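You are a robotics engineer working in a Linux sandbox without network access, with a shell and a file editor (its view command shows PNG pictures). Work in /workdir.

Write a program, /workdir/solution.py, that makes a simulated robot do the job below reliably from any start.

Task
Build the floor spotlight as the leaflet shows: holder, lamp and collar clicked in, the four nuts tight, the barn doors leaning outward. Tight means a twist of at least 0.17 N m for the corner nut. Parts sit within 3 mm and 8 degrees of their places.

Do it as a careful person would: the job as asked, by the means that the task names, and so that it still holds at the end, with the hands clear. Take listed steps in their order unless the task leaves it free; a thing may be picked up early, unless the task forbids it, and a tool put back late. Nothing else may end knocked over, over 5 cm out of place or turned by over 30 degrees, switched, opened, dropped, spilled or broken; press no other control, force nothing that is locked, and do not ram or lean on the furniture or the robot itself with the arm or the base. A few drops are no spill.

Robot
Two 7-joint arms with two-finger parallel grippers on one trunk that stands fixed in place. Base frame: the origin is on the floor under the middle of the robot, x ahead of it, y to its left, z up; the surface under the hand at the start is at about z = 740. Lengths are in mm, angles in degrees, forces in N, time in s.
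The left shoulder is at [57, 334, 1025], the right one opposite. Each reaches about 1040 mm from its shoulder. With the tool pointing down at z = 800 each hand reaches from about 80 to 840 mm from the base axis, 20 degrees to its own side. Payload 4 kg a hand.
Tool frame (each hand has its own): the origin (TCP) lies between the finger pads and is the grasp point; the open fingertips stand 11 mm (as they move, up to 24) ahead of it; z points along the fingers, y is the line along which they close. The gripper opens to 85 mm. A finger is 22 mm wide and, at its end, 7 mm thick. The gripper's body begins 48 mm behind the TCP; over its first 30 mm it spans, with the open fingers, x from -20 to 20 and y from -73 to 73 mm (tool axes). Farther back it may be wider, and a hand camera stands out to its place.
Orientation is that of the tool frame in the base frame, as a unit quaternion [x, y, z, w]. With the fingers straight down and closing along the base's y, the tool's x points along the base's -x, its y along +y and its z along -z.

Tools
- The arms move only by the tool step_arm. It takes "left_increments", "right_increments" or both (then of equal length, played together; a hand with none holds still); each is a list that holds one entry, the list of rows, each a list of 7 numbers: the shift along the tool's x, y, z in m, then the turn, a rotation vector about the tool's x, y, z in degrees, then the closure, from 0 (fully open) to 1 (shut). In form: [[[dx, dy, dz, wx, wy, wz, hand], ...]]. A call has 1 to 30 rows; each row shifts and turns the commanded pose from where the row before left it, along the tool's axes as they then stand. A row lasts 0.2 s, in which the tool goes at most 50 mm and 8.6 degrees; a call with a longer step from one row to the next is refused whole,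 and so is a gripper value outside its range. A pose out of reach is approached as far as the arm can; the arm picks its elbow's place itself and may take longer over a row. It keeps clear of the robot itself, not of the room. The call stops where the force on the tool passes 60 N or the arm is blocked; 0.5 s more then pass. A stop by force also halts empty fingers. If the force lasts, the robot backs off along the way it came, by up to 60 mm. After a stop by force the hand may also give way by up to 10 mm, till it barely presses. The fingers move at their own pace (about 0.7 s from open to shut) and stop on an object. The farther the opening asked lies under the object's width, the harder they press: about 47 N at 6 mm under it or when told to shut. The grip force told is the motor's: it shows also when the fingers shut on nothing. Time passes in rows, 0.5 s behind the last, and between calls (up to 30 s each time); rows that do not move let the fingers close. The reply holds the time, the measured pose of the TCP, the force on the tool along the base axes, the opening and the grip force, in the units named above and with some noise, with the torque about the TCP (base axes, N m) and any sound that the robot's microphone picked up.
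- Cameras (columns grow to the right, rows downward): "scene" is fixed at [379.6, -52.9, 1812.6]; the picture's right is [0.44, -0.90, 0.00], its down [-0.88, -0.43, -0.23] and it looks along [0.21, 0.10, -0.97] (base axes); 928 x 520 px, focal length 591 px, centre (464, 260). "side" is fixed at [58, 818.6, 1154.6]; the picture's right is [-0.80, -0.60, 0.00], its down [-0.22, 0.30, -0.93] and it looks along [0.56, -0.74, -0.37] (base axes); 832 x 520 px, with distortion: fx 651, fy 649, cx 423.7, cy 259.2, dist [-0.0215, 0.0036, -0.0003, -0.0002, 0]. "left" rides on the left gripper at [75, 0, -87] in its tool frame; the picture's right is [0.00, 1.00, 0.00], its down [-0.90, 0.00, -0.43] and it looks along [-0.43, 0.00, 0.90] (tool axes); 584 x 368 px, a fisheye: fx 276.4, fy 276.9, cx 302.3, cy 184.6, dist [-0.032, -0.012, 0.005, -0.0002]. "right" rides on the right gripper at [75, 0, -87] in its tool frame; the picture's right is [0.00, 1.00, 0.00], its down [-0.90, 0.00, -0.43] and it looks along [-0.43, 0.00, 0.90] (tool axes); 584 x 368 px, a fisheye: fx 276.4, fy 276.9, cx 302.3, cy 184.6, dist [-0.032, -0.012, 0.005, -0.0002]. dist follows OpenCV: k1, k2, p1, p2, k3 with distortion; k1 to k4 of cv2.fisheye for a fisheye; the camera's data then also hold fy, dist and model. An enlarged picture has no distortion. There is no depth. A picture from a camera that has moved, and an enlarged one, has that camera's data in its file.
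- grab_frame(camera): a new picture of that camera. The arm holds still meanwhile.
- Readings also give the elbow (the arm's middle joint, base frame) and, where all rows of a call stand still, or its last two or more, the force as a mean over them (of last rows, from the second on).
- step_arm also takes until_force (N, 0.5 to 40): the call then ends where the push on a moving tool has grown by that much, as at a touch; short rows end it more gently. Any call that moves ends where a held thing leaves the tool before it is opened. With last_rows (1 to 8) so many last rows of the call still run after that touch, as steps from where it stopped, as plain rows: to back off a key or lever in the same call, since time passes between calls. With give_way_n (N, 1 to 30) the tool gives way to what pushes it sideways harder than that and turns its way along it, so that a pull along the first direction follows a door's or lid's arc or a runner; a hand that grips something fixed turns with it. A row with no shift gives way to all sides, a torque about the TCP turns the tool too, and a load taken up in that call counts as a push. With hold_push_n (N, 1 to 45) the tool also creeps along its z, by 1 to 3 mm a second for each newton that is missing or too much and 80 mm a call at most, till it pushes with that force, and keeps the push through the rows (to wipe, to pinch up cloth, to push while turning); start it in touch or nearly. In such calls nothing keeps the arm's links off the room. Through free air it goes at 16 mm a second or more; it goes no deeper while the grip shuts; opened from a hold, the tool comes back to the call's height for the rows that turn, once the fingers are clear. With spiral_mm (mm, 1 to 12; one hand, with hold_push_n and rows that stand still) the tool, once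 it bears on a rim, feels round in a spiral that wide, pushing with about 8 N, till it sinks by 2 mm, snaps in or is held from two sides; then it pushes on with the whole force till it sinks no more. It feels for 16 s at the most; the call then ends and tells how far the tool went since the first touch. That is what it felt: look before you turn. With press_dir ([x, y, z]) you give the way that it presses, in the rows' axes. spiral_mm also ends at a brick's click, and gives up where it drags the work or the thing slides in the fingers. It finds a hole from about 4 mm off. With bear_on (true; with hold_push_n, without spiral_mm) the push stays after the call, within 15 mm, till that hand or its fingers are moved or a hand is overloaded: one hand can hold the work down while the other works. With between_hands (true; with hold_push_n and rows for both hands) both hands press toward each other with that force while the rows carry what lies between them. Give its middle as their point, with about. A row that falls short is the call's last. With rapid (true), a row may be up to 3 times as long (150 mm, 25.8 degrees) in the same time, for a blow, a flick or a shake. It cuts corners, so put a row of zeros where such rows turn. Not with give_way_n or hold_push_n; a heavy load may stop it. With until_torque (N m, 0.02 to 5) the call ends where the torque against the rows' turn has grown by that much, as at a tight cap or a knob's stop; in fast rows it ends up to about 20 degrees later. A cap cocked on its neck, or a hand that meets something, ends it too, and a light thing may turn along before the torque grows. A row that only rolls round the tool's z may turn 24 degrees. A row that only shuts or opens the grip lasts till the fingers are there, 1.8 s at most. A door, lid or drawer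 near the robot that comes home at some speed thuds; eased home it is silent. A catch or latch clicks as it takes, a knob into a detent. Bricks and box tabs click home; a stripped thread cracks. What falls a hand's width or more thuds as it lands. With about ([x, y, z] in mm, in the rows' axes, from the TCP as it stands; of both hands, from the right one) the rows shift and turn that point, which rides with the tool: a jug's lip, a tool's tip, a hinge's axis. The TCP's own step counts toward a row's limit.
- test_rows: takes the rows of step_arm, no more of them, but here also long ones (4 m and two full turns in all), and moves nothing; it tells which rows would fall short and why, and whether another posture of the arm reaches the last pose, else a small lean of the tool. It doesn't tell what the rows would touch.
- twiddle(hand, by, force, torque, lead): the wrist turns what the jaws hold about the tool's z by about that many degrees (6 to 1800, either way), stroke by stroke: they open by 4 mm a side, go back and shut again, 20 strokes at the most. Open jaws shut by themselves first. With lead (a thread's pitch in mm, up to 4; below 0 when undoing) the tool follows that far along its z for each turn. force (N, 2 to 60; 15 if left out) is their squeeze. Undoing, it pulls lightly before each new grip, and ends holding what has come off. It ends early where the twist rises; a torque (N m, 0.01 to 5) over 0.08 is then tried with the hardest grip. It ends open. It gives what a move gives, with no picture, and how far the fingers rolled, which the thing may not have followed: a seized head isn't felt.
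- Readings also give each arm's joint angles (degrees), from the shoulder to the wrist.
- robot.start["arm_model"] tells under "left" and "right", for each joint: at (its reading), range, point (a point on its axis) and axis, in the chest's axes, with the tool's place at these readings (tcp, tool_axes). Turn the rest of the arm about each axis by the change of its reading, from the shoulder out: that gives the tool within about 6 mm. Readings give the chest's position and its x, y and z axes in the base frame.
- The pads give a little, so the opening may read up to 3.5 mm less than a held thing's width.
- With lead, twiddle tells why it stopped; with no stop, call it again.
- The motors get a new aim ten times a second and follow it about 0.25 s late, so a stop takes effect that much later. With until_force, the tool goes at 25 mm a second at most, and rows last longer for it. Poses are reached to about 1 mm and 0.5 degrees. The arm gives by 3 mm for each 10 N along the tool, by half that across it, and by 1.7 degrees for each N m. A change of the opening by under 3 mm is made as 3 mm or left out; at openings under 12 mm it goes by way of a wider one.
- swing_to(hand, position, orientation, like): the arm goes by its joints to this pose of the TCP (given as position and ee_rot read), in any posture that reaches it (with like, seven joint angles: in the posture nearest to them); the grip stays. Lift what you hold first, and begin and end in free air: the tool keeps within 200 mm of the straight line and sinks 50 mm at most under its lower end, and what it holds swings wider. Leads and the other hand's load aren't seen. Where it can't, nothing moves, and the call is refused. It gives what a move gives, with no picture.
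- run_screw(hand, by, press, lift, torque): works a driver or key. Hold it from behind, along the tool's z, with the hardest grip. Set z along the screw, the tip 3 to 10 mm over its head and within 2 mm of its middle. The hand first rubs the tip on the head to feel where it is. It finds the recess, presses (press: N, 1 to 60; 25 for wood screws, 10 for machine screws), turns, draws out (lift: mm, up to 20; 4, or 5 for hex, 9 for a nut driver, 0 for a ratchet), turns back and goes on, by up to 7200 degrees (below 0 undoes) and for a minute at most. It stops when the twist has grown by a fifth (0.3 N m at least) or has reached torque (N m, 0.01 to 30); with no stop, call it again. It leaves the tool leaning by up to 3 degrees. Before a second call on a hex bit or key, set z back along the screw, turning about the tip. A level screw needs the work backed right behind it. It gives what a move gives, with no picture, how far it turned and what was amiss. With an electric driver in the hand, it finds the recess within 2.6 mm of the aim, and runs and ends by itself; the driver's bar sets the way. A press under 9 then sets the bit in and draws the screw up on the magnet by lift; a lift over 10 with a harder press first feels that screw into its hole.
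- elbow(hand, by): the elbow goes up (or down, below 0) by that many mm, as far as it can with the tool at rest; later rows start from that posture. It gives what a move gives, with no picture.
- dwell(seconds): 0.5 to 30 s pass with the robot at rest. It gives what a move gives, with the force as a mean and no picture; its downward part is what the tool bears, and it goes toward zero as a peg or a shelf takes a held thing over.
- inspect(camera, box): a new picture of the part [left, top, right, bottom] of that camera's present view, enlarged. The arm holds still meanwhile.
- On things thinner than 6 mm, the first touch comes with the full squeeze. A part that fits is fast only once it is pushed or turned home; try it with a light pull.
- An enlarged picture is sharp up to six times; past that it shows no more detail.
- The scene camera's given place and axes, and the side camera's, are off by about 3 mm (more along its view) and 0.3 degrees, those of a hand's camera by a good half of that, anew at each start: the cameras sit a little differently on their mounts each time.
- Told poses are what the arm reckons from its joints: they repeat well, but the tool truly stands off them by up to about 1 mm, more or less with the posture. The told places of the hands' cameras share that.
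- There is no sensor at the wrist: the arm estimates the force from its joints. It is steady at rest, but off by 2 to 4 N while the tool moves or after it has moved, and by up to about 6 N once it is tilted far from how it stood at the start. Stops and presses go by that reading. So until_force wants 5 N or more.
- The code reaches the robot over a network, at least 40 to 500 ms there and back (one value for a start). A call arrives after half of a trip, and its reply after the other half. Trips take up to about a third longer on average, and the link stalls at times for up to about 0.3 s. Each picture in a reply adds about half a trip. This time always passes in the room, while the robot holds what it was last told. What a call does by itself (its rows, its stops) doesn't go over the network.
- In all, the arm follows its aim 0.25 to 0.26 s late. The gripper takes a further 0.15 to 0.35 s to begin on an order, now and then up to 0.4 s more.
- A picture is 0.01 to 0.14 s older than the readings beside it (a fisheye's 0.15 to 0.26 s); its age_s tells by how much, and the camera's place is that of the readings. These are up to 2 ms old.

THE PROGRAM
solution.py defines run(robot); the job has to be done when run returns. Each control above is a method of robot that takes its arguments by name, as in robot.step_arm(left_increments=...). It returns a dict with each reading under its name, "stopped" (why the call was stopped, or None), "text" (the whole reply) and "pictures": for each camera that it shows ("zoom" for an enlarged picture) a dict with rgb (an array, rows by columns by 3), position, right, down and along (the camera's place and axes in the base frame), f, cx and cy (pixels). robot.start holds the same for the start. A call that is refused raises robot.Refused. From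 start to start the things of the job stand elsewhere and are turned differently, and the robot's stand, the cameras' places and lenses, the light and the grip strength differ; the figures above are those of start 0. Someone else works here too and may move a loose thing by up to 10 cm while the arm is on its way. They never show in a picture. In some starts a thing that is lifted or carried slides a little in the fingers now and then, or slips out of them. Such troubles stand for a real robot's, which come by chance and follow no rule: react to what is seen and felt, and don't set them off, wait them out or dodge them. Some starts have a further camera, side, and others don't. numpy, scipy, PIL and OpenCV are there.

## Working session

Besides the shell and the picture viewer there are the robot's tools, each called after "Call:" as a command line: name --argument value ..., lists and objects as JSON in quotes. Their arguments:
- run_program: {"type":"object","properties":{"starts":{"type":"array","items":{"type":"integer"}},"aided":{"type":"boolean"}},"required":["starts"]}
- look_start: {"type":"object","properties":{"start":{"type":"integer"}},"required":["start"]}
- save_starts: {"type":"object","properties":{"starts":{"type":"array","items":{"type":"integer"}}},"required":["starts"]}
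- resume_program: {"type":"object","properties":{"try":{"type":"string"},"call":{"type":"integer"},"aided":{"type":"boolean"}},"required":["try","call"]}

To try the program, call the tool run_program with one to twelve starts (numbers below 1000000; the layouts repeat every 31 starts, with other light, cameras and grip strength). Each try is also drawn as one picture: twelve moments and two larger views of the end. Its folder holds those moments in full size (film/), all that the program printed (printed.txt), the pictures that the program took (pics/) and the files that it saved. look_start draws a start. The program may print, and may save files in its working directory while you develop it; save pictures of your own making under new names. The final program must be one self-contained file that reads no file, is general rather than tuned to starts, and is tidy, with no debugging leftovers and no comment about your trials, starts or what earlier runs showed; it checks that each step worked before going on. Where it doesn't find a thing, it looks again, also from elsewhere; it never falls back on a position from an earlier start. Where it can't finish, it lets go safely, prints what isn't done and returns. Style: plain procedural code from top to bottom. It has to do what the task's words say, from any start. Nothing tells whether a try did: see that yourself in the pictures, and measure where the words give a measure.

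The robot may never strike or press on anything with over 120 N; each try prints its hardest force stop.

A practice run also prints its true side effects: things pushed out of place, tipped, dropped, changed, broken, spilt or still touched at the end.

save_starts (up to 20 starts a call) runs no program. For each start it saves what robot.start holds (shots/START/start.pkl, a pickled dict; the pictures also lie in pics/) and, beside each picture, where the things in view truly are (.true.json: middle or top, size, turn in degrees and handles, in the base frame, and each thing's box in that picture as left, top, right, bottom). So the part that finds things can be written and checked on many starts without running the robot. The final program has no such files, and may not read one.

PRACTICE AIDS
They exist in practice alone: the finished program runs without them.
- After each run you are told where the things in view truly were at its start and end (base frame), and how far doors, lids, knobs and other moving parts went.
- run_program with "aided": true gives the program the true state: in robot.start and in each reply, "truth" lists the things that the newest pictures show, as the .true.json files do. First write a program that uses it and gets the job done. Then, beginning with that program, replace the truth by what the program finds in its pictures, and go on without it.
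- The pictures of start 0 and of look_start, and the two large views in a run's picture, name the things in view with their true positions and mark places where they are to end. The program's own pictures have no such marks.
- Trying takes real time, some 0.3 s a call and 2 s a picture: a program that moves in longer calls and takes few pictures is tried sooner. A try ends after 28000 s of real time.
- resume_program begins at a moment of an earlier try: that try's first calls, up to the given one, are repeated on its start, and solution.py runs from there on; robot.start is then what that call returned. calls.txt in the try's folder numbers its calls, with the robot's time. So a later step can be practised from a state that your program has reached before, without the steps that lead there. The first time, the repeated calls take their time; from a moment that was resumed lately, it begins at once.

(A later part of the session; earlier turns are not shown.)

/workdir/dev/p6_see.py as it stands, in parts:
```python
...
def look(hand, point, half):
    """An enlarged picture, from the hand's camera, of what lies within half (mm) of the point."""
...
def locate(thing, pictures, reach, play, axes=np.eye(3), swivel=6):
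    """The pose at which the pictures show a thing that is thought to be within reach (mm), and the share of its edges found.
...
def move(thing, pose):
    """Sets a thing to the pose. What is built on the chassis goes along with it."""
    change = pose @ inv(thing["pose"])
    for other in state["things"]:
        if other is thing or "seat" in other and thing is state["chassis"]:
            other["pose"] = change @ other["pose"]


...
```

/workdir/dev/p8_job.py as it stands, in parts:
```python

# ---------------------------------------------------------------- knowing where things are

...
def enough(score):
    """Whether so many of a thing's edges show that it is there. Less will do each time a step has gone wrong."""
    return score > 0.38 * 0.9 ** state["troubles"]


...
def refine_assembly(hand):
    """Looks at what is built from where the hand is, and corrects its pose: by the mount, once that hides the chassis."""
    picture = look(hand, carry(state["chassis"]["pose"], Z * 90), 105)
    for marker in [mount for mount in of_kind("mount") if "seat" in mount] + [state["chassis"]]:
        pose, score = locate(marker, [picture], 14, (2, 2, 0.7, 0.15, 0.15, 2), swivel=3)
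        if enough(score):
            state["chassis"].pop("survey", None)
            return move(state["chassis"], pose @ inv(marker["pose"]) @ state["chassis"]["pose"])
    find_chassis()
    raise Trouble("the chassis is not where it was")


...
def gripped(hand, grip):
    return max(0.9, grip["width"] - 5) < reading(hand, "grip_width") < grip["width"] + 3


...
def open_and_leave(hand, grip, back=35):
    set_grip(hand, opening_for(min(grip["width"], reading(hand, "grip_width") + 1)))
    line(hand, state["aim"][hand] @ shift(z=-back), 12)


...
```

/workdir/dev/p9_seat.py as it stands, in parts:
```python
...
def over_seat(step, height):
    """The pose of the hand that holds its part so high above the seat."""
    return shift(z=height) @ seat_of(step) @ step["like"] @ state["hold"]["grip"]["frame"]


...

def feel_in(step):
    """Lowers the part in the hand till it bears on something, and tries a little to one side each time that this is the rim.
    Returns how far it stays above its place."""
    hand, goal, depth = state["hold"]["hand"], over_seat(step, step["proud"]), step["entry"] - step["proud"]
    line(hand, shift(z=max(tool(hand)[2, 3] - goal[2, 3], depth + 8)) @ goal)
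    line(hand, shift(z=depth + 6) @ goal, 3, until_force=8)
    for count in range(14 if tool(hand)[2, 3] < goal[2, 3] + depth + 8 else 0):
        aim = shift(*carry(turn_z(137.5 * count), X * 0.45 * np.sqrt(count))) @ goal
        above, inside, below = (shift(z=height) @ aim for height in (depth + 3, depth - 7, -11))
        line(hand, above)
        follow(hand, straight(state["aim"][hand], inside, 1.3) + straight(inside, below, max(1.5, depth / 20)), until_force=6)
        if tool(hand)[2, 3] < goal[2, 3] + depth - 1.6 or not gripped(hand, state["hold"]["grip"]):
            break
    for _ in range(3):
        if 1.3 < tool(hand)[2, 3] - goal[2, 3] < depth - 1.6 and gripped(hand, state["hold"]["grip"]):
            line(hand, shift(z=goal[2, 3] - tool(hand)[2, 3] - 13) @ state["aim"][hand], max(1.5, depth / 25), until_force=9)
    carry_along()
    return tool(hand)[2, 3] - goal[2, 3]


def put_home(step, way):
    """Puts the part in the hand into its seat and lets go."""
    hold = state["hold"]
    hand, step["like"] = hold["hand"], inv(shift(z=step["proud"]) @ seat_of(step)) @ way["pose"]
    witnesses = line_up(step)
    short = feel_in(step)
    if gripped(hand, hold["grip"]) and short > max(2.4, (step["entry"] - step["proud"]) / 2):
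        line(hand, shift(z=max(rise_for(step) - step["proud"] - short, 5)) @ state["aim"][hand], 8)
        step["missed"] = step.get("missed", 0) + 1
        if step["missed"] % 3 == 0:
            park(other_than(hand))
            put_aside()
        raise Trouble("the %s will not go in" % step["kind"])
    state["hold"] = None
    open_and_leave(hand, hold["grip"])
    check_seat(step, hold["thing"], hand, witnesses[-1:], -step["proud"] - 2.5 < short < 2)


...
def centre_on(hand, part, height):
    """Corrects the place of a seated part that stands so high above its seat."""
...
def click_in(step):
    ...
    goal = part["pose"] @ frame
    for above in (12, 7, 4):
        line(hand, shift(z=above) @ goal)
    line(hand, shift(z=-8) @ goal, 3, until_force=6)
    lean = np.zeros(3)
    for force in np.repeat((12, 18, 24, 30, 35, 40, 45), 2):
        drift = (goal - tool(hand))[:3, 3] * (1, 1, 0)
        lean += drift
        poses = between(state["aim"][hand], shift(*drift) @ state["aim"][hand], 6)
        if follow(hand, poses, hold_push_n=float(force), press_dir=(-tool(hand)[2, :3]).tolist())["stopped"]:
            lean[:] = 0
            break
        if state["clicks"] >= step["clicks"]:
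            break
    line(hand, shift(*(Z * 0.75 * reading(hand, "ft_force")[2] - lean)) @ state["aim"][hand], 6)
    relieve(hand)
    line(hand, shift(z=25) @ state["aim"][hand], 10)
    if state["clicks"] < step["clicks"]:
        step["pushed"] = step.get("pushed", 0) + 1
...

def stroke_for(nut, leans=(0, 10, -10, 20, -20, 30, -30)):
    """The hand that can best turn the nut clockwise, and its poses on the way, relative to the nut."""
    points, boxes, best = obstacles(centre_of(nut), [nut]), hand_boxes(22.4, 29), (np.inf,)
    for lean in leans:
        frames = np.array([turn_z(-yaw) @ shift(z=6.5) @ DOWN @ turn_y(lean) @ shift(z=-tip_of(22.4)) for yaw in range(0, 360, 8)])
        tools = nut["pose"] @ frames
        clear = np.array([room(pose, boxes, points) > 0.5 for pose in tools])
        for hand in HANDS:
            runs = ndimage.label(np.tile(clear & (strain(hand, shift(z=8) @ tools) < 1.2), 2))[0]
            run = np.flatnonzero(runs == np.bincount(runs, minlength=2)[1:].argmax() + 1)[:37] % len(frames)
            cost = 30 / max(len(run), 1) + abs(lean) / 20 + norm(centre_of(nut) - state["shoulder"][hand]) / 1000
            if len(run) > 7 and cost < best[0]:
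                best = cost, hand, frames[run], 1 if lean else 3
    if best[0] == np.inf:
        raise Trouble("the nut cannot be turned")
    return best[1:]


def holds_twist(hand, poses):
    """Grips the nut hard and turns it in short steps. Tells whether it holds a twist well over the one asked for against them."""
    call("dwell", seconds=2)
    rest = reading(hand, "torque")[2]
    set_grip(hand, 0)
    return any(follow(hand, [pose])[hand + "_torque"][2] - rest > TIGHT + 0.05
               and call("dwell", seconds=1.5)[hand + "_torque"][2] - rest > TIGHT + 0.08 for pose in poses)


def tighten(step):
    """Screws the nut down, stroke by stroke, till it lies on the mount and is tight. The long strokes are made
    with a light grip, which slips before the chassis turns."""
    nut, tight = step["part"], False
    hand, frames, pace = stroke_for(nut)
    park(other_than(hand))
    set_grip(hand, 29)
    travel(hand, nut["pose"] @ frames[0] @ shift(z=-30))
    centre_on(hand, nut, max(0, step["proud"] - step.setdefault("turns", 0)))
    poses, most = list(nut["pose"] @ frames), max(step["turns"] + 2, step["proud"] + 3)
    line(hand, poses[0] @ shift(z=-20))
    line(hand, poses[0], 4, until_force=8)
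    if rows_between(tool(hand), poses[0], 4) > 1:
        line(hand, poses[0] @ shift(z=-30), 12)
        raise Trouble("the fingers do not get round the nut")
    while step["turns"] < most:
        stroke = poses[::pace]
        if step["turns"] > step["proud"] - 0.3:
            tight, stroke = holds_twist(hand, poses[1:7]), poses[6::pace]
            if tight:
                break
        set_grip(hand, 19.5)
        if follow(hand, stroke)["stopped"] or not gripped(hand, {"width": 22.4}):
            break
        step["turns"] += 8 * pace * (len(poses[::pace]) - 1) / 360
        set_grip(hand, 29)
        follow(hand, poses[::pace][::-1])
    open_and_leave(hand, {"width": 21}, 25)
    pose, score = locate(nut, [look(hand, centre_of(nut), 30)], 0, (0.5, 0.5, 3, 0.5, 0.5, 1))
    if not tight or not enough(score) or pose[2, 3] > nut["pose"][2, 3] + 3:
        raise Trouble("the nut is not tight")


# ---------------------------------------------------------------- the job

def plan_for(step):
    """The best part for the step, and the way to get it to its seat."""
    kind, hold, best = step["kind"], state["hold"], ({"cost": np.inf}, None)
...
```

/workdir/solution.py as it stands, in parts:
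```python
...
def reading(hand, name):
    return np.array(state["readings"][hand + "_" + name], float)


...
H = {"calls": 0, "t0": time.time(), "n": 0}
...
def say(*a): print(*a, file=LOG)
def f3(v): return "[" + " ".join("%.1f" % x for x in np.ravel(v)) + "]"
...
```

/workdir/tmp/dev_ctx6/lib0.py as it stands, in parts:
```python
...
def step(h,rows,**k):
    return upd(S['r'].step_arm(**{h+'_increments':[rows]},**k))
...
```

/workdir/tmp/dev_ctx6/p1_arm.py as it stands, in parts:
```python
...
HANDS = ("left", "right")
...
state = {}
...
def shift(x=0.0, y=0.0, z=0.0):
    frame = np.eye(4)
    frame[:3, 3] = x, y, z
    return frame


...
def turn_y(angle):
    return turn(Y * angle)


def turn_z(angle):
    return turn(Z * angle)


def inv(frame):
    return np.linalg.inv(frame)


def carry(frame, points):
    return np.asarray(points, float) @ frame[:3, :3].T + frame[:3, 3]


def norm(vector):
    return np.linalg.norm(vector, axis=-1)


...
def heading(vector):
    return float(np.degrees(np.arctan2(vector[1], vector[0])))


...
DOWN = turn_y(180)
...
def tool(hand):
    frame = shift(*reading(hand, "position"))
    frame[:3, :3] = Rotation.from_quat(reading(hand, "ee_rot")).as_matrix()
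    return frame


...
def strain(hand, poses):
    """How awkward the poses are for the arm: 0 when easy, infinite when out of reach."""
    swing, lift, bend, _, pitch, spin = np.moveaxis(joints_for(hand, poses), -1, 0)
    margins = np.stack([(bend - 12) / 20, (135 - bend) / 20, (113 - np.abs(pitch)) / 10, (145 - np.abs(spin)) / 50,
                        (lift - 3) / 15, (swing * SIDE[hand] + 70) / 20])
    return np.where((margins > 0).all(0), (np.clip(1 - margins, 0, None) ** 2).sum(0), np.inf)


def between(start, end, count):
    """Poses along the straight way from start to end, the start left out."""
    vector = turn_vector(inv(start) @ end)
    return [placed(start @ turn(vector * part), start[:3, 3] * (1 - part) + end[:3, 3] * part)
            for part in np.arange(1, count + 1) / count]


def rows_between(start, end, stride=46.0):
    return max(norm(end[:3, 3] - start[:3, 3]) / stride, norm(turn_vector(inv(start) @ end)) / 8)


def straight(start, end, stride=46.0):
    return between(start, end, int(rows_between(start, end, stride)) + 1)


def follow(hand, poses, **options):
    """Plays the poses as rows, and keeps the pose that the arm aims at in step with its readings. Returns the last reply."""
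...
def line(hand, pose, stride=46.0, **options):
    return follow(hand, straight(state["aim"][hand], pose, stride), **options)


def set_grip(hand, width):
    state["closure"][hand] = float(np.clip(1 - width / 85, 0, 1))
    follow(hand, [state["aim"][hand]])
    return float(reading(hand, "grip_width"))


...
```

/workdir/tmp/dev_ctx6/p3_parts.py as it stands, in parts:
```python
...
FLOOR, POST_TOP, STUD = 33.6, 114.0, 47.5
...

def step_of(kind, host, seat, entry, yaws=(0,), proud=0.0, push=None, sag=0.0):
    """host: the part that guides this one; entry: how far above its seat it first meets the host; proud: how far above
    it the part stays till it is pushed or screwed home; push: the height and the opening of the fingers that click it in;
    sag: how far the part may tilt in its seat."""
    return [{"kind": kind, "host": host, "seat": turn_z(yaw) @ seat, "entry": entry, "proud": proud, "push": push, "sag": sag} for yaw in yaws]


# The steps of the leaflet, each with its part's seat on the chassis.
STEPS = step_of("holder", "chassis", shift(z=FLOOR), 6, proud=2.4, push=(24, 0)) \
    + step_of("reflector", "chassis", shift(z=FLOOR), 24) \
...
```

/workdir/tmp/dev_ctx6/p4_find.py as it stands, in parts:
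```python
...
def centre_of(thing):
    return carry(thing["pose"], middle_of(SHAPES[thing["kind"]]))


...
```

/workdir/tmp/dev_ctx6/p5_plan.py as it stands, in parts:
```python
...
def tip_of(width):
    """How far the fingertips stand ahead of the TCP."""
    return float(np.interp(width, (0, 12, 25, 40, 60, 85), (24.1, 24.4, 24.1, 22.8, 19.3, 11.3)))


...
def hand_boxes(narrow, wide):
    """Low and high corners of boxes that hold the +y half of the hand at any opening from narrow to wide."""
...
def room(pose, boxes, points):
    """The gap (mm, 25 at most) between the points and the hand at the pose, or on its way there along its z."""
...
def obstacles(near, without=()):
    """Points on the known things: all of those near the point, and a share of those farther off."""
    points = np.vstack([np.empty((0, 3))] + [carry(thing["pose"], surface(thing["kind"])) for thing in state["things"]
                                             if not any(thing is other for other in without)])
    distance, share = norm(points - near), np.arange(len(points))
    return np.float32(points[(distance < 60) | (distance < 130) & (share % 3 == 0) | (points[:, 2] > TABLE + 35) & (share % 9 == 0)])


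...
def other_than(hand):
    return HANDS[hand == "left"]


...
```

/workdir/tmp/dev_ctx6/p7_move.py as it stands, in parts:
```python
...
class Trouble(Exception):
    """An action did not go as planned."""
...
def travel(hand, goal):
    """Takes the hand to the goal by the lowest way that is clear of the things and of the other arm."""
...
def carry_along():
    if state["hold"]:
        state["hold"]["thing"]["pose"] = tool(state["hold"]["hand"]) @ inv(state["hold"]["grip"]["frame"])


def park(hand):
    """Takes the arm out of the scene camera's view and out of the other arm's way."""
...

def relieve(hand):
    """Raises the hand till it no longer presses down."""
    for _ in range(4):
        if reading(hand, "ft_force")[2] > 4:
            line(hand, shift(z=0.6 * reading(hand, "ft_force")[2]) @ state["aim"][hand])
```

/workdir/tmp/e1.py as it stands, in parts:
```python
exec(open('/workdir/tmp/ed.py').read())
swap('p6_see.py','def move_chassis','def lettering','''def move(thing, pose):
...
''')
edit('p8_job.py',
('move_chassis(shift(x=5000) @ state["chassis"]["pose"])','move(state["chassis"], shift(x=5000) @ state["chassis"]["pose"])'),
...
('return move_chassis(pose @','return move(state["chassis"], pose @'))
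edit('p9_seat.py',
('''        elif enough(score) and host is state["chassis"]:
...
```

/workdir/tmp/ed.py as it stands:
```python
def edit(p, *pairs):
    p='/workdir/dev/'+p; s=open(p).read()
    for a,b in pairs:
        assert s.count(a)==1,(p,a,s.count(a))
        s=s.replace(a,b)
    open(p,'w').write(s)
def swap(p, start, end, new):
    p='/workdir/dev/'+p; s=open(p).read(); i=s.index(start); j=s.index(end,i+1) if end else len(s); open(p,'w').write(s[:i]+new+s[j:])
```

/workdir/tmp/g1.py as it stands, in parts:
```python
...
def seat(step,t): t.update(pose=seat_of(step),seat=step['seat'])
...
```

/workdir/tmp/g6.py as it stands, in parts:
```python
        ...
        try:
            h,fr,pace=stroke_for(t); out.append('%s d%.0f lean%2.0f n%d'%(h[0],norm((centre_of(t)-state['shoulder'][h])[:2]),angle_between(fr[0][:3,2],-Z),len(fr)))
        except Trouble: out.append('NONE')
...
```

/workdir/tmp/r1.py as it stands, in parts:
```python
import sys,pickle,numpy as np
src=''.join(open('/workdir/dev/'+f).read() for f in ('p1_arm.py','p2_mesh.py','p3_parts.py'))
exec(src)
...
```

```bash
cd /workdir && cat > tmp/e2.py <<'EOF'
exec(open('/workdir/tmp/ed.py').read())
edit('p3_parts.py',
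('proud=0.0, push=None, sag=0.0):','proud=0.0, push=None, sag=0.0, snug=False):'),
('sag: how far the part may tilt in its seat."""','sag: how far the part may tilt in its seat; snug: whether it has to be rubbed in."""'),
('"push": push, "sag": sag} for yaw in yaws]','"push": push, "sag": sag, "snug": snug}\n            for yaw in yaws]'),
('shift(z=FLOOR), 6, proud=2.4, push=(24, 0))','shift(z=FLOOR + 0.7), 5.6, proud=3, push=(24, 0), sag=3, snug=True)'))
swap('p9_seat.py','def feel_in','def put_home','''def rub(hand):
    """Presses lightly while the hand goes round in small circles, so that a chamfer can guide the part in."""
    circles = [shift(*carry(turn_z(45 * row), X * 2.2 * np.sin(np.pi * row / 24))) @ state["aim"][hand] for row in range(25)]
    press(hand, circles, 10)
    relieve(hand)


def feel_in(step):
    """Lowers the part in the hand till it bears on something, and tries a little to one side each time that this is the rim.
    Returns how far it stays above its place."""
    hand, goal, depth = state["hold"]["hand"], over_seat(step, step["proud"]), step["entry"] - step["proud"]
    line(hand, shift(z=max(tool(hand)[2, 3] - goal[2, 3], depth + 8)) @ goal)
    line(hand, shift(z=depth + 6) @ goal, 3, until_force=8)
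    rim = goal[2, 3] + depth - 1.6
    for count in range(0 if tool(hand)[2, 3] > rim + 10 else 2 if step["snug"] else 14):
        aim = shift(*carry(turn_z(137.5 * count), X * 0.45 * np.sqrt(count))) @ goal
        above, inside, below = (shift(z=height) @ aim for height in (depth + 3, depth - 7, -11))
        line(hand, above)
        follow(hand, straight(state["aim"][hand], inside, 1.3) + straight(inside, below, max(1.5, depth / 20)), until_force=6)
        if step["snug"] and state["clicks"] < step["clicks"]:
            rub(hand)
        if tool(hand)[2, 3] < rim or state["clicks"] >= step["clicks"] > 0 or not gripped(hand, state["hold"]["grip"]):
            break
    for _ in range(3):
        height = tool(hand)[2, 3]
        if goal[2, 3] + 1.3 < height < rim and gripped(hand, state["hold"]["grip"]):
            line(hand, shift(z=goal[2, 3] - height - 13) @ state["aim"][hand], max(1.5, depth / 25), until_force=9)
        if tool(hand)[2, 3] > height - 0.3:
            break
    carry_along()
    return tool(hand)[2, 3] - goal[2, 3]


''')
edit('p7_move.py',('def relieve(hand):','''def press(hand, poses, force):
    """Plays the poses while the hand presses straight down with that force."""
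    return follow(hand, poses, hold_push_n=float(force), press_dir=(-tool(hand)[2, :3]).tolist())


def relieve(hand):'''))
edit('p9_seat.py',('''        poses = between(state["aim"][hand], shift(*drift) @ state["aim"][hand], 6)
        if follow(hand, poses, hold_push_n=float(force), press_dir=(-tool(hand)[2, :3]).tolist())["stopped"]:
''','''        if press(hand, between(state["aim"][hand], shift(*drift) @ state["aim"][hand], 6), force)["stopped"]:
'''))
swap('p9_seat.py','def stroke_for','def holds_twist','''def stroke_for(nut):
    """The hand that can best turn the nut clockwise by rolling its wrist, and its poses on the way, relative to the nut.
    It leans only as far as its reach demands."""
    points, boxes, best = obstacles(centre_of(nut), [nut]), hand_boxes(22.4, 29), (np.inf,)
    for hand in HANDS:
        outward = centre_of(nut) - state["shoulder"][hand]
        for lean in range(16):
            pivot = shift(*carry(nut["pose"], Z * (10.2 + lean / 25))) @ turn_z(heading(outward)) @ turn_y(-lean)
            tools = np.array([pivot @ turn_z(-yaw) @ DOWN @ shift(z=3.8 - lean / 25 - tip_of(22.4)) for yaw in range(0, 360, 8)])
            strains = strain(hand, shift(z=8) @ tools)
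            runs = ndimage.label([cost < 1.2 and room(pose, boxes, points) > 0.5 for pose, cost in zip(tools, strains)] * 2)[0]
            run = np.flatnonzero(runs == np.bincount(runs, minlength=2)[1:].argmax() + 1)[:37] % len(tools)
            cost = 30 / max(len(run), 1) + lean / 5 + strains.min() + norm(outward) / 1000
            if len(run) > 9 and cost < best[0]:
                best = cost, hand, inv(nut["pose"]) @ tools[run]
    if best[0] == np.inf:
        raise Trouble("the nut cannot be turned")
    return best[1:]


''')
swap('p9_seat.py','def tighten','# ------------------------------------------------------------'+'---- the job','''def tighten(step):
    """Screws the nut down, stroke by stroke, till it lies on the mount and is tight. The long strokes are made
    with a light grip, which slips before the chassis turns."""
    nut, tight = step["part"], False
    hand, frames = stroke_for(nut)
    park(other_than(hand))
    set_grip(hand, 29)
    travel(hand, nut["pose"] @ frames[0] @ shift(z=-30))
    height = max(0, step["proud"] - step.setdefault("turns", 0))
    centre_on(hand, nut, height)
    goal, most = shift(z=height) @ nut["pose"] @ frames[0], max(step["turns"] + 2, step["proud"] + 3)
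    line(hand, goal @ shift(z=-16))
    line(hand, goal, 4, until_force=8)
    if rows_between(tool(hand), goal, 4) > 1:
        line(hand, goal @ shift(z=-25), 12)
        raise Trouble("the fingers do not get round the nut")
    while step["turns"] < most:
        poses = list(shift(z=max(0, step["proud"] - step["turns"] - 0.7)) @ nut["pose"] @ frames)
        stroke = poses[::3]
        if step["turns"] > step["proud"] - 0.3:
            tight, stroke = holds_twist(hand, poses[1:7]), poses[6::3]
            if tight:
                break
        set_grip(hand, 19.5)
        if follow(hand, stroke)["stopped"] or not gripped(hand, {"width": 22.4}):
            break
        step["turns"] += (len(poses[::3]) - 1) * 24 / 360
        set_grip(hand, 29)
        follow(hand, poses[::3][::-1])
    open_and_leave(hand, {"width": 21}, 25)
    refine_assembly(hand)
    pose, score = locate(nut, [look(hand, centre_of(nut), 30)], 0, (0.5, 0.5, 3, 0.5, 0.5, 1))
    if not tight or not enough(score) or pose[2, 3] > nut["pose"][2, 3] + 3:
        raise Trouble("the nut is not tight")


''')
edit('p8_job.py',('''        pose, score = locate(marker, [picture], 14, (2, 2, 0.7, 0.15, 0.15, 2), swivel=3)
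''','''        pose, score = locate(marker, [picture], 14, play, swivel=3)
        if score < 0.5:
            farther, better = locate(marker, [picture], 30, play, swivel=18)
            pose, score = (farther, better) if better > score + 0.08 else (pose, score)
'''),
('''    picture = look(hand, carry(state["chassis"]["pose"], Z * 90), 105)
''','''    picture, play = look(hand, carry(state["chassis"]["pose"], Z * 90), 105), (2, 2, 0.7, 0.15, 0.15, 2)
'''))
EOF
python3 tmp/e2.py; sed -i 's/h,fr,pace=/h,fr=/' tmp/g6.py; export OMP_NUM_THREADS=1 OPENBLAS_NUM_THREADS=1; time python3 tmp/g6.py | grep -E "lean( [1-9]|1)|NONE"
```

```text
5 [713.  23.] r d773 lean13 n36 | l d737 lean 7 n36 | l d655 lean 0 n36 | r d682 lean 0 n36
8 [700. 117.] l d668 lean 0 n36 | l d741 lean 8 n36 | l d686 lean 0 n36 | l d608 lean 0 n36
18 [639. -30.] l d622 lean 0 n36 | r d586 lean 0 n36 | r d662 lean 0 n36 | l d714 lean 3 n36
19 [690. -80.] r d654 lean 0 n36 | r d616 lean 0 n36 | r d706 lean 2 n36 | r d740 lean 7 n36
21 [701. -87.] r d624 lean 0 n36 | r d714 lean 3 n36 | r d748 lean 9 n36 | r d662 lean 0 n36
22 [663. -73.] r d648 lean 0 n36 | r d589 lean 0 n36 | r d669 lean 0 n36 | r d721 lean 4 n36
24 [675. -50.] l d661 lean 0 n36 | r d610 lean 0 n36 | r d691 lean 0 n36 | r d742 lean 8 n36
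real	0m24.263s
user	0m24.059s
sys	0m0.141s
```

```bash
cd /workdir
cat > tmp/x_b.py <<'EOF'
ONLY={5:[8,9,10],21:[8,11],24:[8,12],8:[0,1,2,3],7:[0,1,2],0:[8,9,13,14],18:[0],22:[0],14:[0],19:[0]}
MOST=3; LIMIT=800
_call2=call
def call(control,**a):
    r=_call2(control,**a)
    if H.get("tight") and control in("step_arm","dwell"):
        h=H["tight"]; say("     nut",control,"w",r[h+"_grip_width"],"F",f3(r[h+"_ft_force"]),"T",r[h+"_torque"])
    return r
_stroke_for=stroke_for
def stroke_for(nut):
    r=_stroke_for(nut); H["hand"]=r[0]; return r
_sg=set_grip
def set_grip(hand,width):
    w=_sg(hand,width)
    if width==29:
        _call2("inspect",camera=hand,box=[200,100,400,300])
        for x in H.get("truth",[]):
            if "mount" in x["name"]: say("     truth mount",x["centre"],x.get("yaw"),"F",f3(reading(hand,"ft_force")))
    return w
_ht=holds_twist
def holds_twist(hand,poses):
    H["tight"]=hand; r=_ht(hand,poses); H["tight"]=None; say("   holds",r); return r
EOF
cat dev/build.sh; dev/build.sh dev "" "" tmp/x_b.py && python3 -c "import ast;ast.parse(open('solution.py').read())"
```

```text
#!/bin/bash
# usage: build.sh final | build.sh dev [STOP] [RESUME.pkl] [extra.py]
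cd /workdir
cat dev/p[1-9]_*.py > solution.py
if [ "$1" = dev ]; then
  echo "STOP=${2:-None}; RESUME='${3:+/workdir/$3}'; TRACED='survey pick_up pass_over set_down put_home refine tighten study make_sure recover nudge click_in put_aside find_chassis check_seat seek call_witness feel_in holds_twist'.split()" >> solution.py
  cat dev/harness.py >> solution.py
  [ -n "$4" ] && cat $4 >> solution.py
fi
python3 -c "import ast;ast.parse(open('/workdir/solution.py').read())" && wc -l solution.py
2209 solution.py
```

Call:
run_program --starts '[5,21,24,8,7,0,18,22,14,19]' --aided true

```text
start 5: the program ran to its end; ended at 710 s after 348 calls; force stops 0; side effects: none; picture: runs/027_start5/film.png
truly, at the start (base frame, mm): spotlight chassis middle [709.0, 21.0, 806.0], turned -82.0 degrees; reflector middle [777.0, 330.0, 755.0], turned -168.0 degrees; spill ring middle [1016.0, 340.0, 750.0], turned -137.0 degrees; louvred panel middle [584.0, 202.0, 786.0], turned -90.0 degrees; plain panel middle [626.0, 202.0, 786.0], turned -90.0 degrees; louvred panel middle [668.0, 201.0, 786.0], turned -90.0 degrees; plain panel middle [710.0, 201.0, 786.0], turned -90.0 degrees; lens mount middle [785.0, -265.0, 751.0], turned 106.0 degrees; stepped lens middle [677.0, -148.0, 749.0], turned 177.0 degrees; amber filter middle [585.0, -120.0, 752.0], turned 180.0 degrees; barn door leaf middle [599.0, 363.0, 752.0], turned 103.0 degrees; barn door leaf middle [532.0, 235.0, 747.0], turned 97.0 degrees; barn door leaf middle [755.0, 474.0, 744.0], turned 1.0 degrees; barn door leaf middle [708.0, 369.0, 743.0], turned -72.0 degrees; lamp holder middle [884.0, 141.0, 752.0], turned 9.0 degrees; lamp capsule middle [633.0, 438.0, 747.0], turned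 155.0 degrees
truly, at the end (base frame, mm): spotlight chassis middle [709.0, 21.0, 806.0], turned -82.0 degrees; reflector middle [777.0, 330.0, 755.0], turned -168.0 degrees; spill ring middle [1016.0, 340.0, 750.0], turned -137.0 degrees; louvred panel middle [584.0, 202.0, 786.0], turned -90.0 degrees; plain panel middle [626.0, 202.0, 786.0], turned -90.0 degrees; louvred panel middle [668.0, 201.0, 786.0], turned -90.0 degrees; plain panel middle [710.0, 201.0, 786.0], turned -90.0 degrees; lens mount middle [709.0, 22.0, 861.0], turned 98.0 degrees; stepped lens middle [677.0, -148.0, 749.0], turned 177.0 degrees; amber filter middle [585.0, -120.0, 752.0], turned 180.0 degrees; barn door leaf middle [599.0, 363.0, 752.0], turned 103.0 degrees; barn door leaf middle [532.0, 235.0, 747.0], turned 97.0 degrees; barn door leaf middle [755.0, 474.0, 744.0], turned 1.0 degrees; barn door leaf middle [708.0, 369.0, 743.0], turned -72.0 degrees; lamp holder middle [884.0, 141.0, 752.0], turned 9.0 degrees; lamp capsule middle [633.0, 438.0, 747.0], turned 155.0 degrees
The spotlight is built.
calls 348 sim 710 real 1059 cpu 27 steps 20

start 21: the program ran to its end; ended at 366 s after 208 calls; force stops 0; side effects: none; picture: runs/027_start21/film.png
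truly, at the start (base frame, mm): spotlight chassis middle [698.0, -89.0, 806.0], turned 179.0 degrees; reflector middle [634.0, 402.0, 755.0], turned -145.0 degrees; spill ring middle [672.0, 219.0, 750.0], turned 92.0 degrees; louvred panel middle [501.0, 95.0, 786.0], turned -92.0 degrees; plain panel middle [542.0, 93.0, 786.0], turned -92.0 degrees; louvred panel middle [584.0, 91.0, 786.0], turned -92.0 degrees; plain panel middle [626.0, 89.0, 786.0], turned -92.0 degrees; lens mount middle [724.0, -313.0, 753.0], turned 71.0 degrees; stepped lens middle [435.0, -280.0, 749.0], turned -25.0 degrees; amber filter middle [552.0, -125.0, 752.0], turned -171.0 degrees; barn door leaf middle [444.0, 119.0, 744.0], turned -8.0 degrees; barn door leaf middle [780.0, 130.0, 751.0], turned -155.0 degrees; barn door leaf middle [515.0, -16.0, 744.0], turned 81.0 degrees; barn door leaf middle [525.0, 336.0, 744.0], turned 81.0 degrees; lamp holder middle [877.0, 308.0, 752.0], turned 71.0 degrees; lamp capsule middle [817.0, 222.0, 747.0], turned -153.0 degrees
truly, at the end (base frame, mm): spotlight chassis middle [698.0, -89.0, 806.0], turned 179.0 degrees; reflector middle [634.0, 402.0, 755.0], turned -145.0 degrees; spill ring middle [672.0, 219.0, 750.0], turned 92.0 degrees; louvred panel middle [501.0, 95.0, 786.0], turned -92.0 degrees; plain panel middle [542.0, 93.0, 786.0], turned -92.0 degrees; louvred panel middle [584.0, 91.0, 786.0], turned -92.0 degrees; plain panel middle [626.0, 89.0, 786.0], turned -92.0 degrees; lens mount middle [698.0, -89.0, 861.0], turned 89.0 degrees; stepped lens middle [435.0, -280.0, 749.0], turned -25.0 degrees; amber filter middle [552.0, -125.0, 752.0], turned -171.0 degrees; barn door leaf middle [444.0, 119.0, 744.0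], turned -8.0 degrees; barn door leaf middle [780.0, 130.0, 751.0], turned -155.0 degrees; barn door leaf middle [515.0, -16.0, 744.0], turned 81.0 degrees; barn door leaf middle [525.0, 336.0, 744.0], turned 81.0 degrees; lamp holder middle [877.0, 308.0, 752.0], turned 71.0 degrees; lamp capsule middle [817.0, 222.0, 747.0], turned -153.0 degrees
The spotlight is built.
calls 208 sim 366 real 511 cpu 23 steps 20

start 24: the program ran to its end; ended at 571 s after 338 calls; force stops 0; side effects: none; picture: runs/027_start24/film.png
truly, at the start (base frame, mm): spotlight chassis middle [669.0, -45.0, 806.0], turned -100.0 degrees; reflector middle [559.0, 335.0, 755.0], turned 162.0 degrees; spill ring middle [755.0, 260.0, 750.0], turned -96.0 degrees; louvred panel middle [572.0, 130.0, 786.0], turned -99.0 degrees; plain panel middle [613.0, 124.0, 786.0], turned -99.0 degrees; louvred panel middle [655.0, 117.0, 786.0], turned -99.0 degrees; plain panel middle [696.0, 111.0, 786.0], turned -99.0 degrees; lens mount middle [687.0, -267.0, 755.0], turned -22.0 degrees; stepped lens middle [506.0, -23.0, 749.0], turned 93.0 degrees; amber filter middle [547.0, -484.0, 752.0], turned -100.0 degrees; barn door leaf middle [663.0, 294.0, 744.0], turned -139.0 degrees; barn door leaf middle [810.0, -44.0, 744.0], turned 16.0 degrees; barn door leaf middle [944.0, 257.0, 744.0], turned 175.0 degrees; barn door leaf middle [837.0, 366.0, 744.0], turned -72.0 degrees; lamp holder middle [735.0, 372.0, 752.0], turned -50.0 degrees; lamp capsule middle [511.0, 54.0, 747.0], turned 99.0 degrees
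truly, at the end (base frame, mm): spotlight chassis middle [669.0, -45.0, 806.0], turned -100.0 degrees; reflector middle [559.0, 335.0, 755.0], turned 162.0 degrees; spill ring middle [755.0, 260.0, 750.0], turned -96.0 degrees; louvred panel middle [572.0, 130.0, 786.0], turned -99.0 degrees; plain panel middle [613.0, 124.0, 786.0], turned -99.0 degrees; louvred panel middle [655.0, 117.0, 786.0], turned -99.0 degrees; plain panel middle [696.0, 111.0, 786.0], turned -99.0 degrees; lens mount middle [669.0, -44.0, 861.0], turned -10.0 degrees; stepped lens middle [506.0, -23.0, 749.0], turned 93.0 degrees; amber filter middle [547.0, -484.0, 752.0], turned -100.0 degrees; barn door leaf middle [663.0, 294.0, 744.0], turned -139.0 degrees; barn door leaf middle [810.0, -44.0, 744.0], turned 16.0 degrees; barn door leaf middle [944.0, 257.0, 744.0], turned 175.0 degrees; barn door leaf middle [837.0, 366.0, 744.0], turned -72.0 degrees; lamp holder middle [735.0, 372.0, 752.0], turned -50.0 degrees; lamp capsule middle [511.0, 54.0, 747.0], turned 99.0 degrees
nut: the nut is not tight
nut: the nut is not tight
nut: the nut is not tight
calls 338 sim 570 real 866 cpu 19 steps 19

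start 8: the program ran to its end; ended at 358 s after 234 calls; force stops 0; side effects: none; picture: runs/027_start8/film.png
truly, at the start (base frame, mm): spotlight chassis middle [702.0, 119.0, 806.0], turned -161.0 degrees; reflector middle [688.0, 491.0, 755.0], turned -43.0 degrees; spill ring middle [867.0, 322.0, 750.0], turned 66.0 degrees; louvred panel middle [508.0, 253.0, 786.0], turned -86.0 degrees; plain panel middle [549.0, 256.0, 786.0], turned -86.0 degrees; louvred panel middle [591.0, 259.0, 786.0], turned -86.0 degrees; plain panel middle [633.0, 262.0, 786.0], turned -86.0 degrees; lens mount middle [715.0, -129.0, 755.0], turned -170.0 degrees; stepped lens middle [493.0, 65.0, 749.0], turned -14.0 degrees; amber filter middle [548.0, -37.0, 752.0], turned -59.0 degrees; barn door leaf middle [543.0, 439.0, 744.0], turned 13.0 degrees; barn door leaf middle [478.0, 154.0, 744.0], turned -78.0 degrees; barn door leaf middle [584.0, 514.0, 744.0], turned -162.0 degrees; barn door leaf middle [697.0, 376.0, 744.0], turned 123.0 degrees; lamp holder middle [565.0, 138.0, 752.0], turned 130.0 degrees; lamp capsule middle [581.0, 391.0, 753.0], turned 5.0 degrees
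truly, at the end (base frame, mm): spotlight chassis middle [702.0, 119.0, 806.0], turned -161.0 degrees; reflector middle [702.0, 118.0, 789.0], turned -26.0 degrees; spill ring middle [702.0, 118.0, 808.0], turned 9.0 degrees; louvred panel middle [508.0, 253.0, 786.0], turned -86.0 degrees; plain panel middle [549.0, 256.0, 786.0], turned -86.0 degrees; louvred panel middle [591.0, 259.0, 786.0], turned -86.0 degrees; plain panel middle [633.0, 262.0, 786.0], turned -86.0 degrees; lens mount middle [715.0, -129.0, 755.0], turned -170.0 degrees; stepped lens middle [493.0, 65.0, 749.0], turned -14.0 degrees; amber filter middle [548.0, -37.0, 752.0], turned -59.0 degrees; barn door leaf middle [543.0, 439.0, 744.0], turned 13.0 degrees; barn door leaf middle [478.0, 154.0, 744.0], turned -78.0 degrees; barn door leaf middle [584.0, 514.0, 744.0], turned -162.0 degrees; barn door leaf middle [697.0, 376.0, 744.0], turned 123.0 degrees; lamp holder middle [702.0, 119.0, 786.0], turned 89.0 degrees; lamp capsule middle [702.0, 119.0, 809.0], turned -61.0 degrees
lamp: the arm was stopped on its way
lamp: the lamp is not where it was
The spotlight is built.
calls 234 sim 358 real 458 cpu 47 steps 20

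start 7: the program ran to its end; ended at 347 s after 189 calls; force stops 0; side effects: none; picture: runs/027_start7/film.png
truly, at the start (base frame, mm): spotlight chassis middle [594.0, -31.0, 806.0], turned -173.0 degrees; reflector middle [533.0, 431.0, 755.0], turned -76.0 degrees; spill ring middle [430.0, 174.0, 750.0], turned -152.0 degrees; louvred panel middle [492.0, 146.0, 786.0], turned -78.0 degrees; plain panel middle [533.0, 155.0, 786.0], turned -78.0 degrees; louvred panel middle [575.0, 164.0, 786.0], turned -78.0 degrees; plain panel middle [616.0, 172.0, 786.0], turned -78.0 degrees; lens mount middle [775.0, -180.0, 755.0], turned -78.0 degrees; stepped lens middle [655.0, -193.0, 749.0], turned -20.0 degrees; amber filter middle [543.0, -370.0, 752.0], turned 37.0 degrees; barn door leaf middle [602.0, 300.0, 747.0], turned -77.0 degrees; barn door leaf middle [726.0, 383.0, 744.0], turned -45.0 degrees; barn door leaf middle [612.0, 400.0, 744.0], turned -134.0 degrees; barn door leaf middle [410.0, 366.0, 744.0], turned -69.0 degrees; lamp holder middle [788.0, 103.0, 752.0], turned -125.0 degrees; lamp capsule middle [822.0, -44.0, 747.0], turned 5.0 degrees
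truly, at the end (base frame, mm): spotlight chassis middle [594.0, -31.0, 806.0], turned -173.0 degrees; reflector middle [593.0, -32.0, 789.0], turned -54.0 degrees; spill ring middle [430.0, 174.0, 750.0], turned -152.0 degrees; louvred panel middle [492.0, 146.0, 786.0], turned -78.0 degrees; plain panel middle [533.0, 155.0, 786.0], turned -78.0 degrees; louvred panel middle [575.0, 164.0, 786.0], turned -78.0 degrees; plain panel middle [616.0, 172.0, 786.0], turned -78.0 degrees; lens mount middle [775.0, -180.0, 755.0], turned -78.0 degrees; stepped lens middle [655.0, -193.0, 749.0], turned -20.0 degrees; amber filter middle [543.0, -370.0, 752.0], turned 37.0 degrees; barn door leaf middle [602.0, 300.0, 747.0], turned -77.0 degrees; barn door leaf middle [726.0, 383.0, 744.0], turned -45.0 degrees; barn door leaf middle [612.0, 400.0, 744.0], turned -134.0 degrees; barn door leaf middle [410.0, 366.0, 744.0], turned -69.0 degrees; lamp holder middle [594.0, -31.0, 786.0], turned -102.0 degrees; lamp capsule middle [594.0, -31.0, 809.0], turned -109.0 degrees
The spotlight is built.
calls 189 sim 347 real 431 cpu 25 steps 20

start 0: the program ran to its end; ended at 533 s after 279 calls; force stops 0; side effects: none; picture: runs/027_start0/film.png
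truly, at the start (base frame, mm): spotlight chassis middle [624.0, 108.0, 806.0], turned -72.0 degrees; reflector middle [621.0, 503.0, 755.0], turned 59.0 degrees; spill ring middle [886.0, 372.0, 750.0], turned 56.0 degrees; louvred panel middle [473.0, 249.0, 786.0], turned -77.0 degrees; plain panel middle [514.0, 259.0, 786.0], turned -77.0 degrees; louvred panel middle [555.0, 269.0, 786.0], turned -77.0 degrees; plain panel middle [596.0, 278.0, 786.0], turned -77.0 degrees; lens mount middle [743.0, -72.0, 755.0], turned -77.0 degrees; stepped lens middle [799.0, 79.0, 749.0], turned 167.0 degrees; amber filter middle [658.0, -283.0, 752.0], turned -155.0 degrees; barn door leaf middle [437.0, 162.0, 744.0], turned -72.0 degrees; barn door leaf middle [733.0, 290.0, 744.0], turned 31.0 degrees; barn door leaf middle [499.0, 63.0, 744.0], turned -175.0 degrees; barn door leaf middle [493.0, 487.0, 744.0], turned 9.0 degrees; lamp holder middle [421.0, 254.0, 752.0], turned -21.0 degrees; lamp capsule middle [747.0, 174.0, 747.0], turned 23.0 degrees
truly, at the end (base frame, mm): spotlight chassis middle [624.0, 108.0, 806.0], turned -72.0 degrees; reflector middle [621.0, 503.0, 755.0], turned 59.0 degrees; spill ring middle [886.0, 372.0, 750.0], turned 56.0 degrees; louvred panel middle [473.0, 249.0, 786.0], turned -77.0 degrees; plain panel middle [514.0, 259.0, 786.0], turned -77.0 degrees; louvred panel middle [555.0, 269.0, 786.0], turned -77.0 degrees; plain panel middle [596.0, 278.0, 786.0], turned -77.0 degrees; lens mount middle [624.0, 108.0, 861.0], turned -72.0 degrees; stepped lens middle [624.0, 108.0, 870.0], turned 166.0 degrees; amber filter middle [658.0, -283.0, 752.0], turned -155.0 degrees; barn door leaf middle [437.0, 162.0, 744.0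], turned -72.0 degrees; barn door leaf middle [733.0, 290.0, 744.0], turned 31.0 degrees; barn door leaf middle [499.0, 63.0, 744.0], turned -175.0 degrees; barn door leaf middle [493.0, 487.0, 744.0], turned 9.0 degrees; lamp holder middle [421.0, 254.0, 752.0], turned -21.0 degrees; lamp capsule middle [747.0, 174.0, 747.0], turned 23.0 degrees
The spotlight is built.
calls 279 sim 533 real 679 cpu 22 steps 20

start 18: the program ran to its end; ended at 170 s after 105 calls; force stops 0; side effects: none; picture: runs/027_start18/film.png
truly, at the start (base frame, mm): spotlight chassis middle [645.0, -25.0, 806.0], turned -102.0 degrees; reflector middle [788.0, 243.0, 755.0], turned 8.0 degrees; spill ring middle [966.0, 157.0, 750.0], turned -122.0 degrees; louvred panel middle [553.0, 159.0, 786.0], turned -95.0 degrees; plain panel middle [595.0, 155.0, 786.0], turned -95.0 degrees; louvred panel middle [636.0, 152.0, 786.0], turned -95.0 degrees; plain panel middle [678.0, 148.0, 786.0], turned -95.0 degrees; lens mount middle [731.0, -211.0, 755.0], turned 87.0 degrees; stepped lens middle [491.0, -56.0, 749.0], turned 86.0 degrees; amber filter middle [462.0, -389.0, 752.0], turned 171.0 degrees; barn door leaf middle [492.0, 126.0, 744.0], turned -172.0 degrees; barn door leaf middle [739.0, 409.0, 744.0], turned 66.0 degrees; barn door leaf middle [533.0, 373.0, 744.0], turned -35.0 degrees; barn door leaf middle [813.0, -10.0, 744.0], turned -77.0 degrees; lamp holder middle [896.0, 284.0, 752.0], turned 86.0 degrees; lamp capsule middle [462.0, 55.0, 747.0], turned 179.0 degrees
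truly, at the end (base frame, mm): spotlight chassis middle [645.0, -25.0, 806.0], turned -102.0 degrees; reflector middle [788.0, 243.0, 755.0], turned 8.0 degrees; spill ring middle [966.0, 157.0, 750.0], turned -122.0 degrees; louvred panel middle [553.0, 159.0, 786.0], turned -95.0 degrees; plain panel middle [595.0, 155.0, 786.0], turned -95.0 degrees; louvred panel middle [636.0, 152.0, 786.0], turned -95.0 degrees; plain panel middle [678.0, 148.0, 786.0], turned -95.0 degrees; lens mount middle [731.0, -211.0, 755.0], turned 87.0 degrees; stepped lens middle [491.0, -56.0, 749.0], turned 86.0 degrees; amber filter middle [462.0, -389.0, 752.0], turned 171.0 degrees; barn door leaf middle [492.0, 126.0, 744.0], turned -172.0 degrees; barn door leaf middle [739.0, 409.0, 744.0], turned 66.0 degrees; barn door leaf middle [533.0, 373.0, 744.0], turned -35.0 degrees; barn door leaf middle [813.0, -10.0, 744.0], turned -77.0 degrees; lamp holder middle [645.0, -25.0, 786.0], turned -31.0 degrees; lamp capsule middle [462.0, 55.0, 747.0], turned 179.0 degrees
The spotlight is built.
calls 105 sim 170 real 213 cpu 14 steps 20

start 22: the program ran to its end; ended at 113 s after 78 calls; force stops 0; side effects: none; picture: runs/027_start22/film.png
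truly, at the start (base frame, mm): spotlight chassis middle [663.0, -74.0, 806.0], turned -103.0 degrees; reflector middle [494.0, 180.0, 755.0], turned -56.0 degrees; spill ring middle [832.0, 268.0, 750.0], turned 87.0 degrees; louvred panel middle [576.0, 147.0, 786.0], turned -105.0 degrees; plain panel middle [616.0, 136.0, 786.0], turned -105.0 degrees; louvred panel middle [657.0, 125.0, 786.0], turned -105.0 degrees; plain panel middle [698.0, 115.0, 786.0], turned -105.0 degrees; lens mount middle [668.0, -267.0, 755.0], turned 128.0 degrees; stepped lens middle [472.0, -253.0, 749.0], turned -111.0 degrees; amber filter middle [787.0, -114.0, 752.0], turned 9.0 degrees; barn door leaf middle [777.0, 188.0, 744.0], turned -166.0 degrees; barn door leaf middle [710.0, 383.0, 744.0], turned 78.0 degrees; barn door leaf middle [817.0, 35.0, 744.0], turned 174.0 degrees; barn door leaf middle [641.0, 210.0, 751.0], turned 53.0 degrees; lamp holder middle [468.0, -37.0, 752.0], turned 175.0 degrees; lamp capsule middle [489.0, 7.0, 747.0], turned -137.0 degrees
truly, at the end (base frame, mm): spotlight chassis middle [663.0, -74.0, 806.0], turned -103.0 degrees; reflector middle [494.0, 180.0, 755.0], turned -56.0 degrees; spill ring middle [832.0, 268.0, 750.0], turned 87.0 degrees; louvred panel middle [576.0, 147.0, 786.0], turned -105.0 degrees; plain panel middle [616.0, 136.0, 786.0], turned -105.0 degrees; louvred panel middle [657.0, 125.0, 786.0], turned -105.0 degrees; plain panel middle [698.0, 115.0, 786.0], turned -105.0 degrees; lens mount middle [668.0, -267.0, 755.0], turned 128.0 degrees; stepped lens middle [472.0, -253.0, 749.0], turned -111.0 degrees; amber filter middle [787.0, -114.0, 752.0], turned 9.0 degrees; barn door leaf middle [777.0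, 188.0, 744.0], turned -166.0 degrees; barn door leaf middle [710.0, 383.0, 744.0], turned 78.0 degrees; barn door leaf middle [817.0, 35.0, 744.0], turned 174.0 degrees; barn door leaf middle [641.0, 210.0, 751.0], turned 53.0 degrees; lamp holder middle [663.0, -74.0, 787.0], turned 117.0 degrees; lamp capsule middle [489.0, 7.0, 747.0], turned -137.0 degrees
The spotlight is built.
calls 78 sim 113 real 168 cpu 18 steps 20

start 14: the program ran to its end; ended at 119 s after 79 calls; force stops 0; side effects: none; picture: runs/027_start14/film.png
truly, at the start (base frame, mm): spotlight chassis middle [618.0, 6.0, 806.0], turned 14.0 degrees; reflector middle [707.0, 145.0, 755.0], turned -9.0 degrees; spill ring middle [647.0, 499.0, 750.0], turned -170.0 degrees; louvred panel middle [493.0, 214.0, 786.0], turned -86.0 degrees; plain panel middle [535.0, 217.0, 786.0], turned -86.0 degrees; louvred panel middle [577.0, 220.0, 786.0], turned -86.0 degrees; plain panel middle [619.0, 223.0, 786.0], turned -86.0 degrees; lens mount middle [709.0, -146.0, 755.0], turned -86.0 degrees; stepped lens middle [610.0, -392.0, 749.0], turned 94.0 degrees; amber filter middle [536.0, -310.0, 752.0], turned 45.0 degrees; barn door leaf middle [679.0, 351.0, 744.0], turned 68.0 degrees; barn door leaf middle [408.0, 341.0, 748.0], turned -140.0 degrees; barn door leaf middle [777.0, 419.0, 744.0], turned -70.0 degrees; barn door leaf middle [427.0, 233.0, 744.0], turned -5.0 degrees; lamp holder middle [461.0, -64.0, 752.0], turned -67.0 degrees; lamp capsule middle [746.0, 43.0, 747.0], turned -162.0 degrees
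truly, at the end (base frame, mm): spotlight chassis middle [618.0, 6.0, 806.0], turned 14.0 degrees; reflector middle [707.0, 145.0, 755.0], turned -9.0 degrees; spill ring middle [647.0, 499.0, 750.0], turned -170.0 degrees; louvred panel middle [493.0, 214.0, 786.0], turned -86.0 degrees; plain panel middle [535.0, 217.0, 786.0], turned -86.0 degrees; louvred panel middle [577.0, 220.0, 786.0], turned -86.0 degrees; plain panel middle [619.0, 223.0, 786.0], turned -86.0 degrees; lens mount middle [709.0, -146.0, 755.0], turned -86.0 degrees; stepped lens middle [610.0, -392.0, 749.0], turned 94.0 degrees; amber filter middle [536.0, -310.0, 752.0], turned 45.0 degrees; barn door leaf middle [679.0, 351.0, 744.0], turned 68.0 degrees; barn door leaf middle [408.0, 341.0, 748.0], turned -140.0 degrees; barn door leaf middle [777.0, 419.0, 744.0], turned -70.0 degrees; barn door leaf middle [427.0, 233.0, 744.0], turned -5.0 degrees; lamp holder middle [618.0, 6.0, 786.0], turned -8.0 degrees; lamp capsule middle [746.0, 43.0, 747.0], turned -162.0 degrees
The spotlight is built.
calls 79 sim 119 real 163 cpu 16 steps 20

start 19: the program ran to its end; ended at 485 s after 252 calls; force stops 0; side effects: none; picture: runs/027_start19/film.png
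truly, at the start (base frame, mm): spotlight chassis middle [685.0, -76.0, 806.0], turned -91.0 degrees; reflector middle [737.0, 227.0, 755.0], turned -65.0 degrees; spill ring middle [628.0, 299.0, 750.0], turned 6.0 degrees; louvred panel middle [579.0, 117.0, 786.0], turned -91.0 degrees; plain panel middle [621.0, 116.0, 786.0], turned -91.0 degrees; louvred panel middle [663.0, 116.0, 786.0], turned -91.0 degrees; plain panel middle [705.0, 115.0, 786.0], turned -91.0 degrees; lens mount middle [701.0, -273.0, 754.0], turned 105.0 degrees; stepped lens middle [537.0, -191.0, 749.0], turned -112.0 degrees; amber filter middle [548.0, -455.0, 752.0], turned -118.0 degrees; barn door leaf middle [829.0, 201.0, 744.0], turned -124.0 degrees; barn door leaf middle [555.0, 7.0, 744.0], turned -20.0 degrees; barn door leaf middle [752.0, 317.0, 744.0], turned 28.0 degrees; barn door leaf middle [517.0, 162.0, 746.0], turned 121.0 degrees; lamp holder middle [813.0, -8.0, 752.0], turned 16.0 degrees; lamp capsule middle [940.0, 175.0, 747.0], turned -39.0 degrees
truly, at the end (base frame, mm): spotlight chassis middle [685.0, -76.0, 806.0], turned -91.0 degrees; reflector middle [737.0, 227.0, 755.0], turned -65.0 degrees; spill ring middle [628.0, 299.0, 750.0], turned 6.0 degrees; louvred panel middle [579.0, 117.0, 786.0], turned -91.0 degrees; plain panel middle [621.0, 116.0, 786.0], turned -91.0 degrees; louvred panel middle [663.0, 116.0, 786.0], turned -91.0 degrees; plain panel middle [705.0, 115.0, 786.0], turned -91.0 degrees; lens mount middle [701.0, -273.0, 754.0], turned 105.0 degrees; stepped lens middle [537.0, -191.0, 749.0], turned -112.0 degrees; amber filter middle [548.0, -455.0, 752.0], turned -118.0 degrees; barn door leaf middle [829.0, 201.0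, 744.0], turned -124.0 degrees; barn door leaf middle [555.0, 7.0, 744.0], turned -20.0 degrees; barn door leaf middle [752.0, 317.0, 744.0], turned 28.0 degrees; barn door leaf middle [517.0, 162.0, 746.0], turned 121.0 degrees; lamp holder middle [685.0, -76.0, 793.0], turned -15.0 degrees; lamp capsule middle [940.0, 175.0, 747.0], turned -39.0 degrees
holder: the holder is not in its seat
holder: the holder is not in its seat
holder: the holder is not in its seat
holder: the holder is not in its seat
calls 252 sim 485 real 700 cpu 25 steps 19
```

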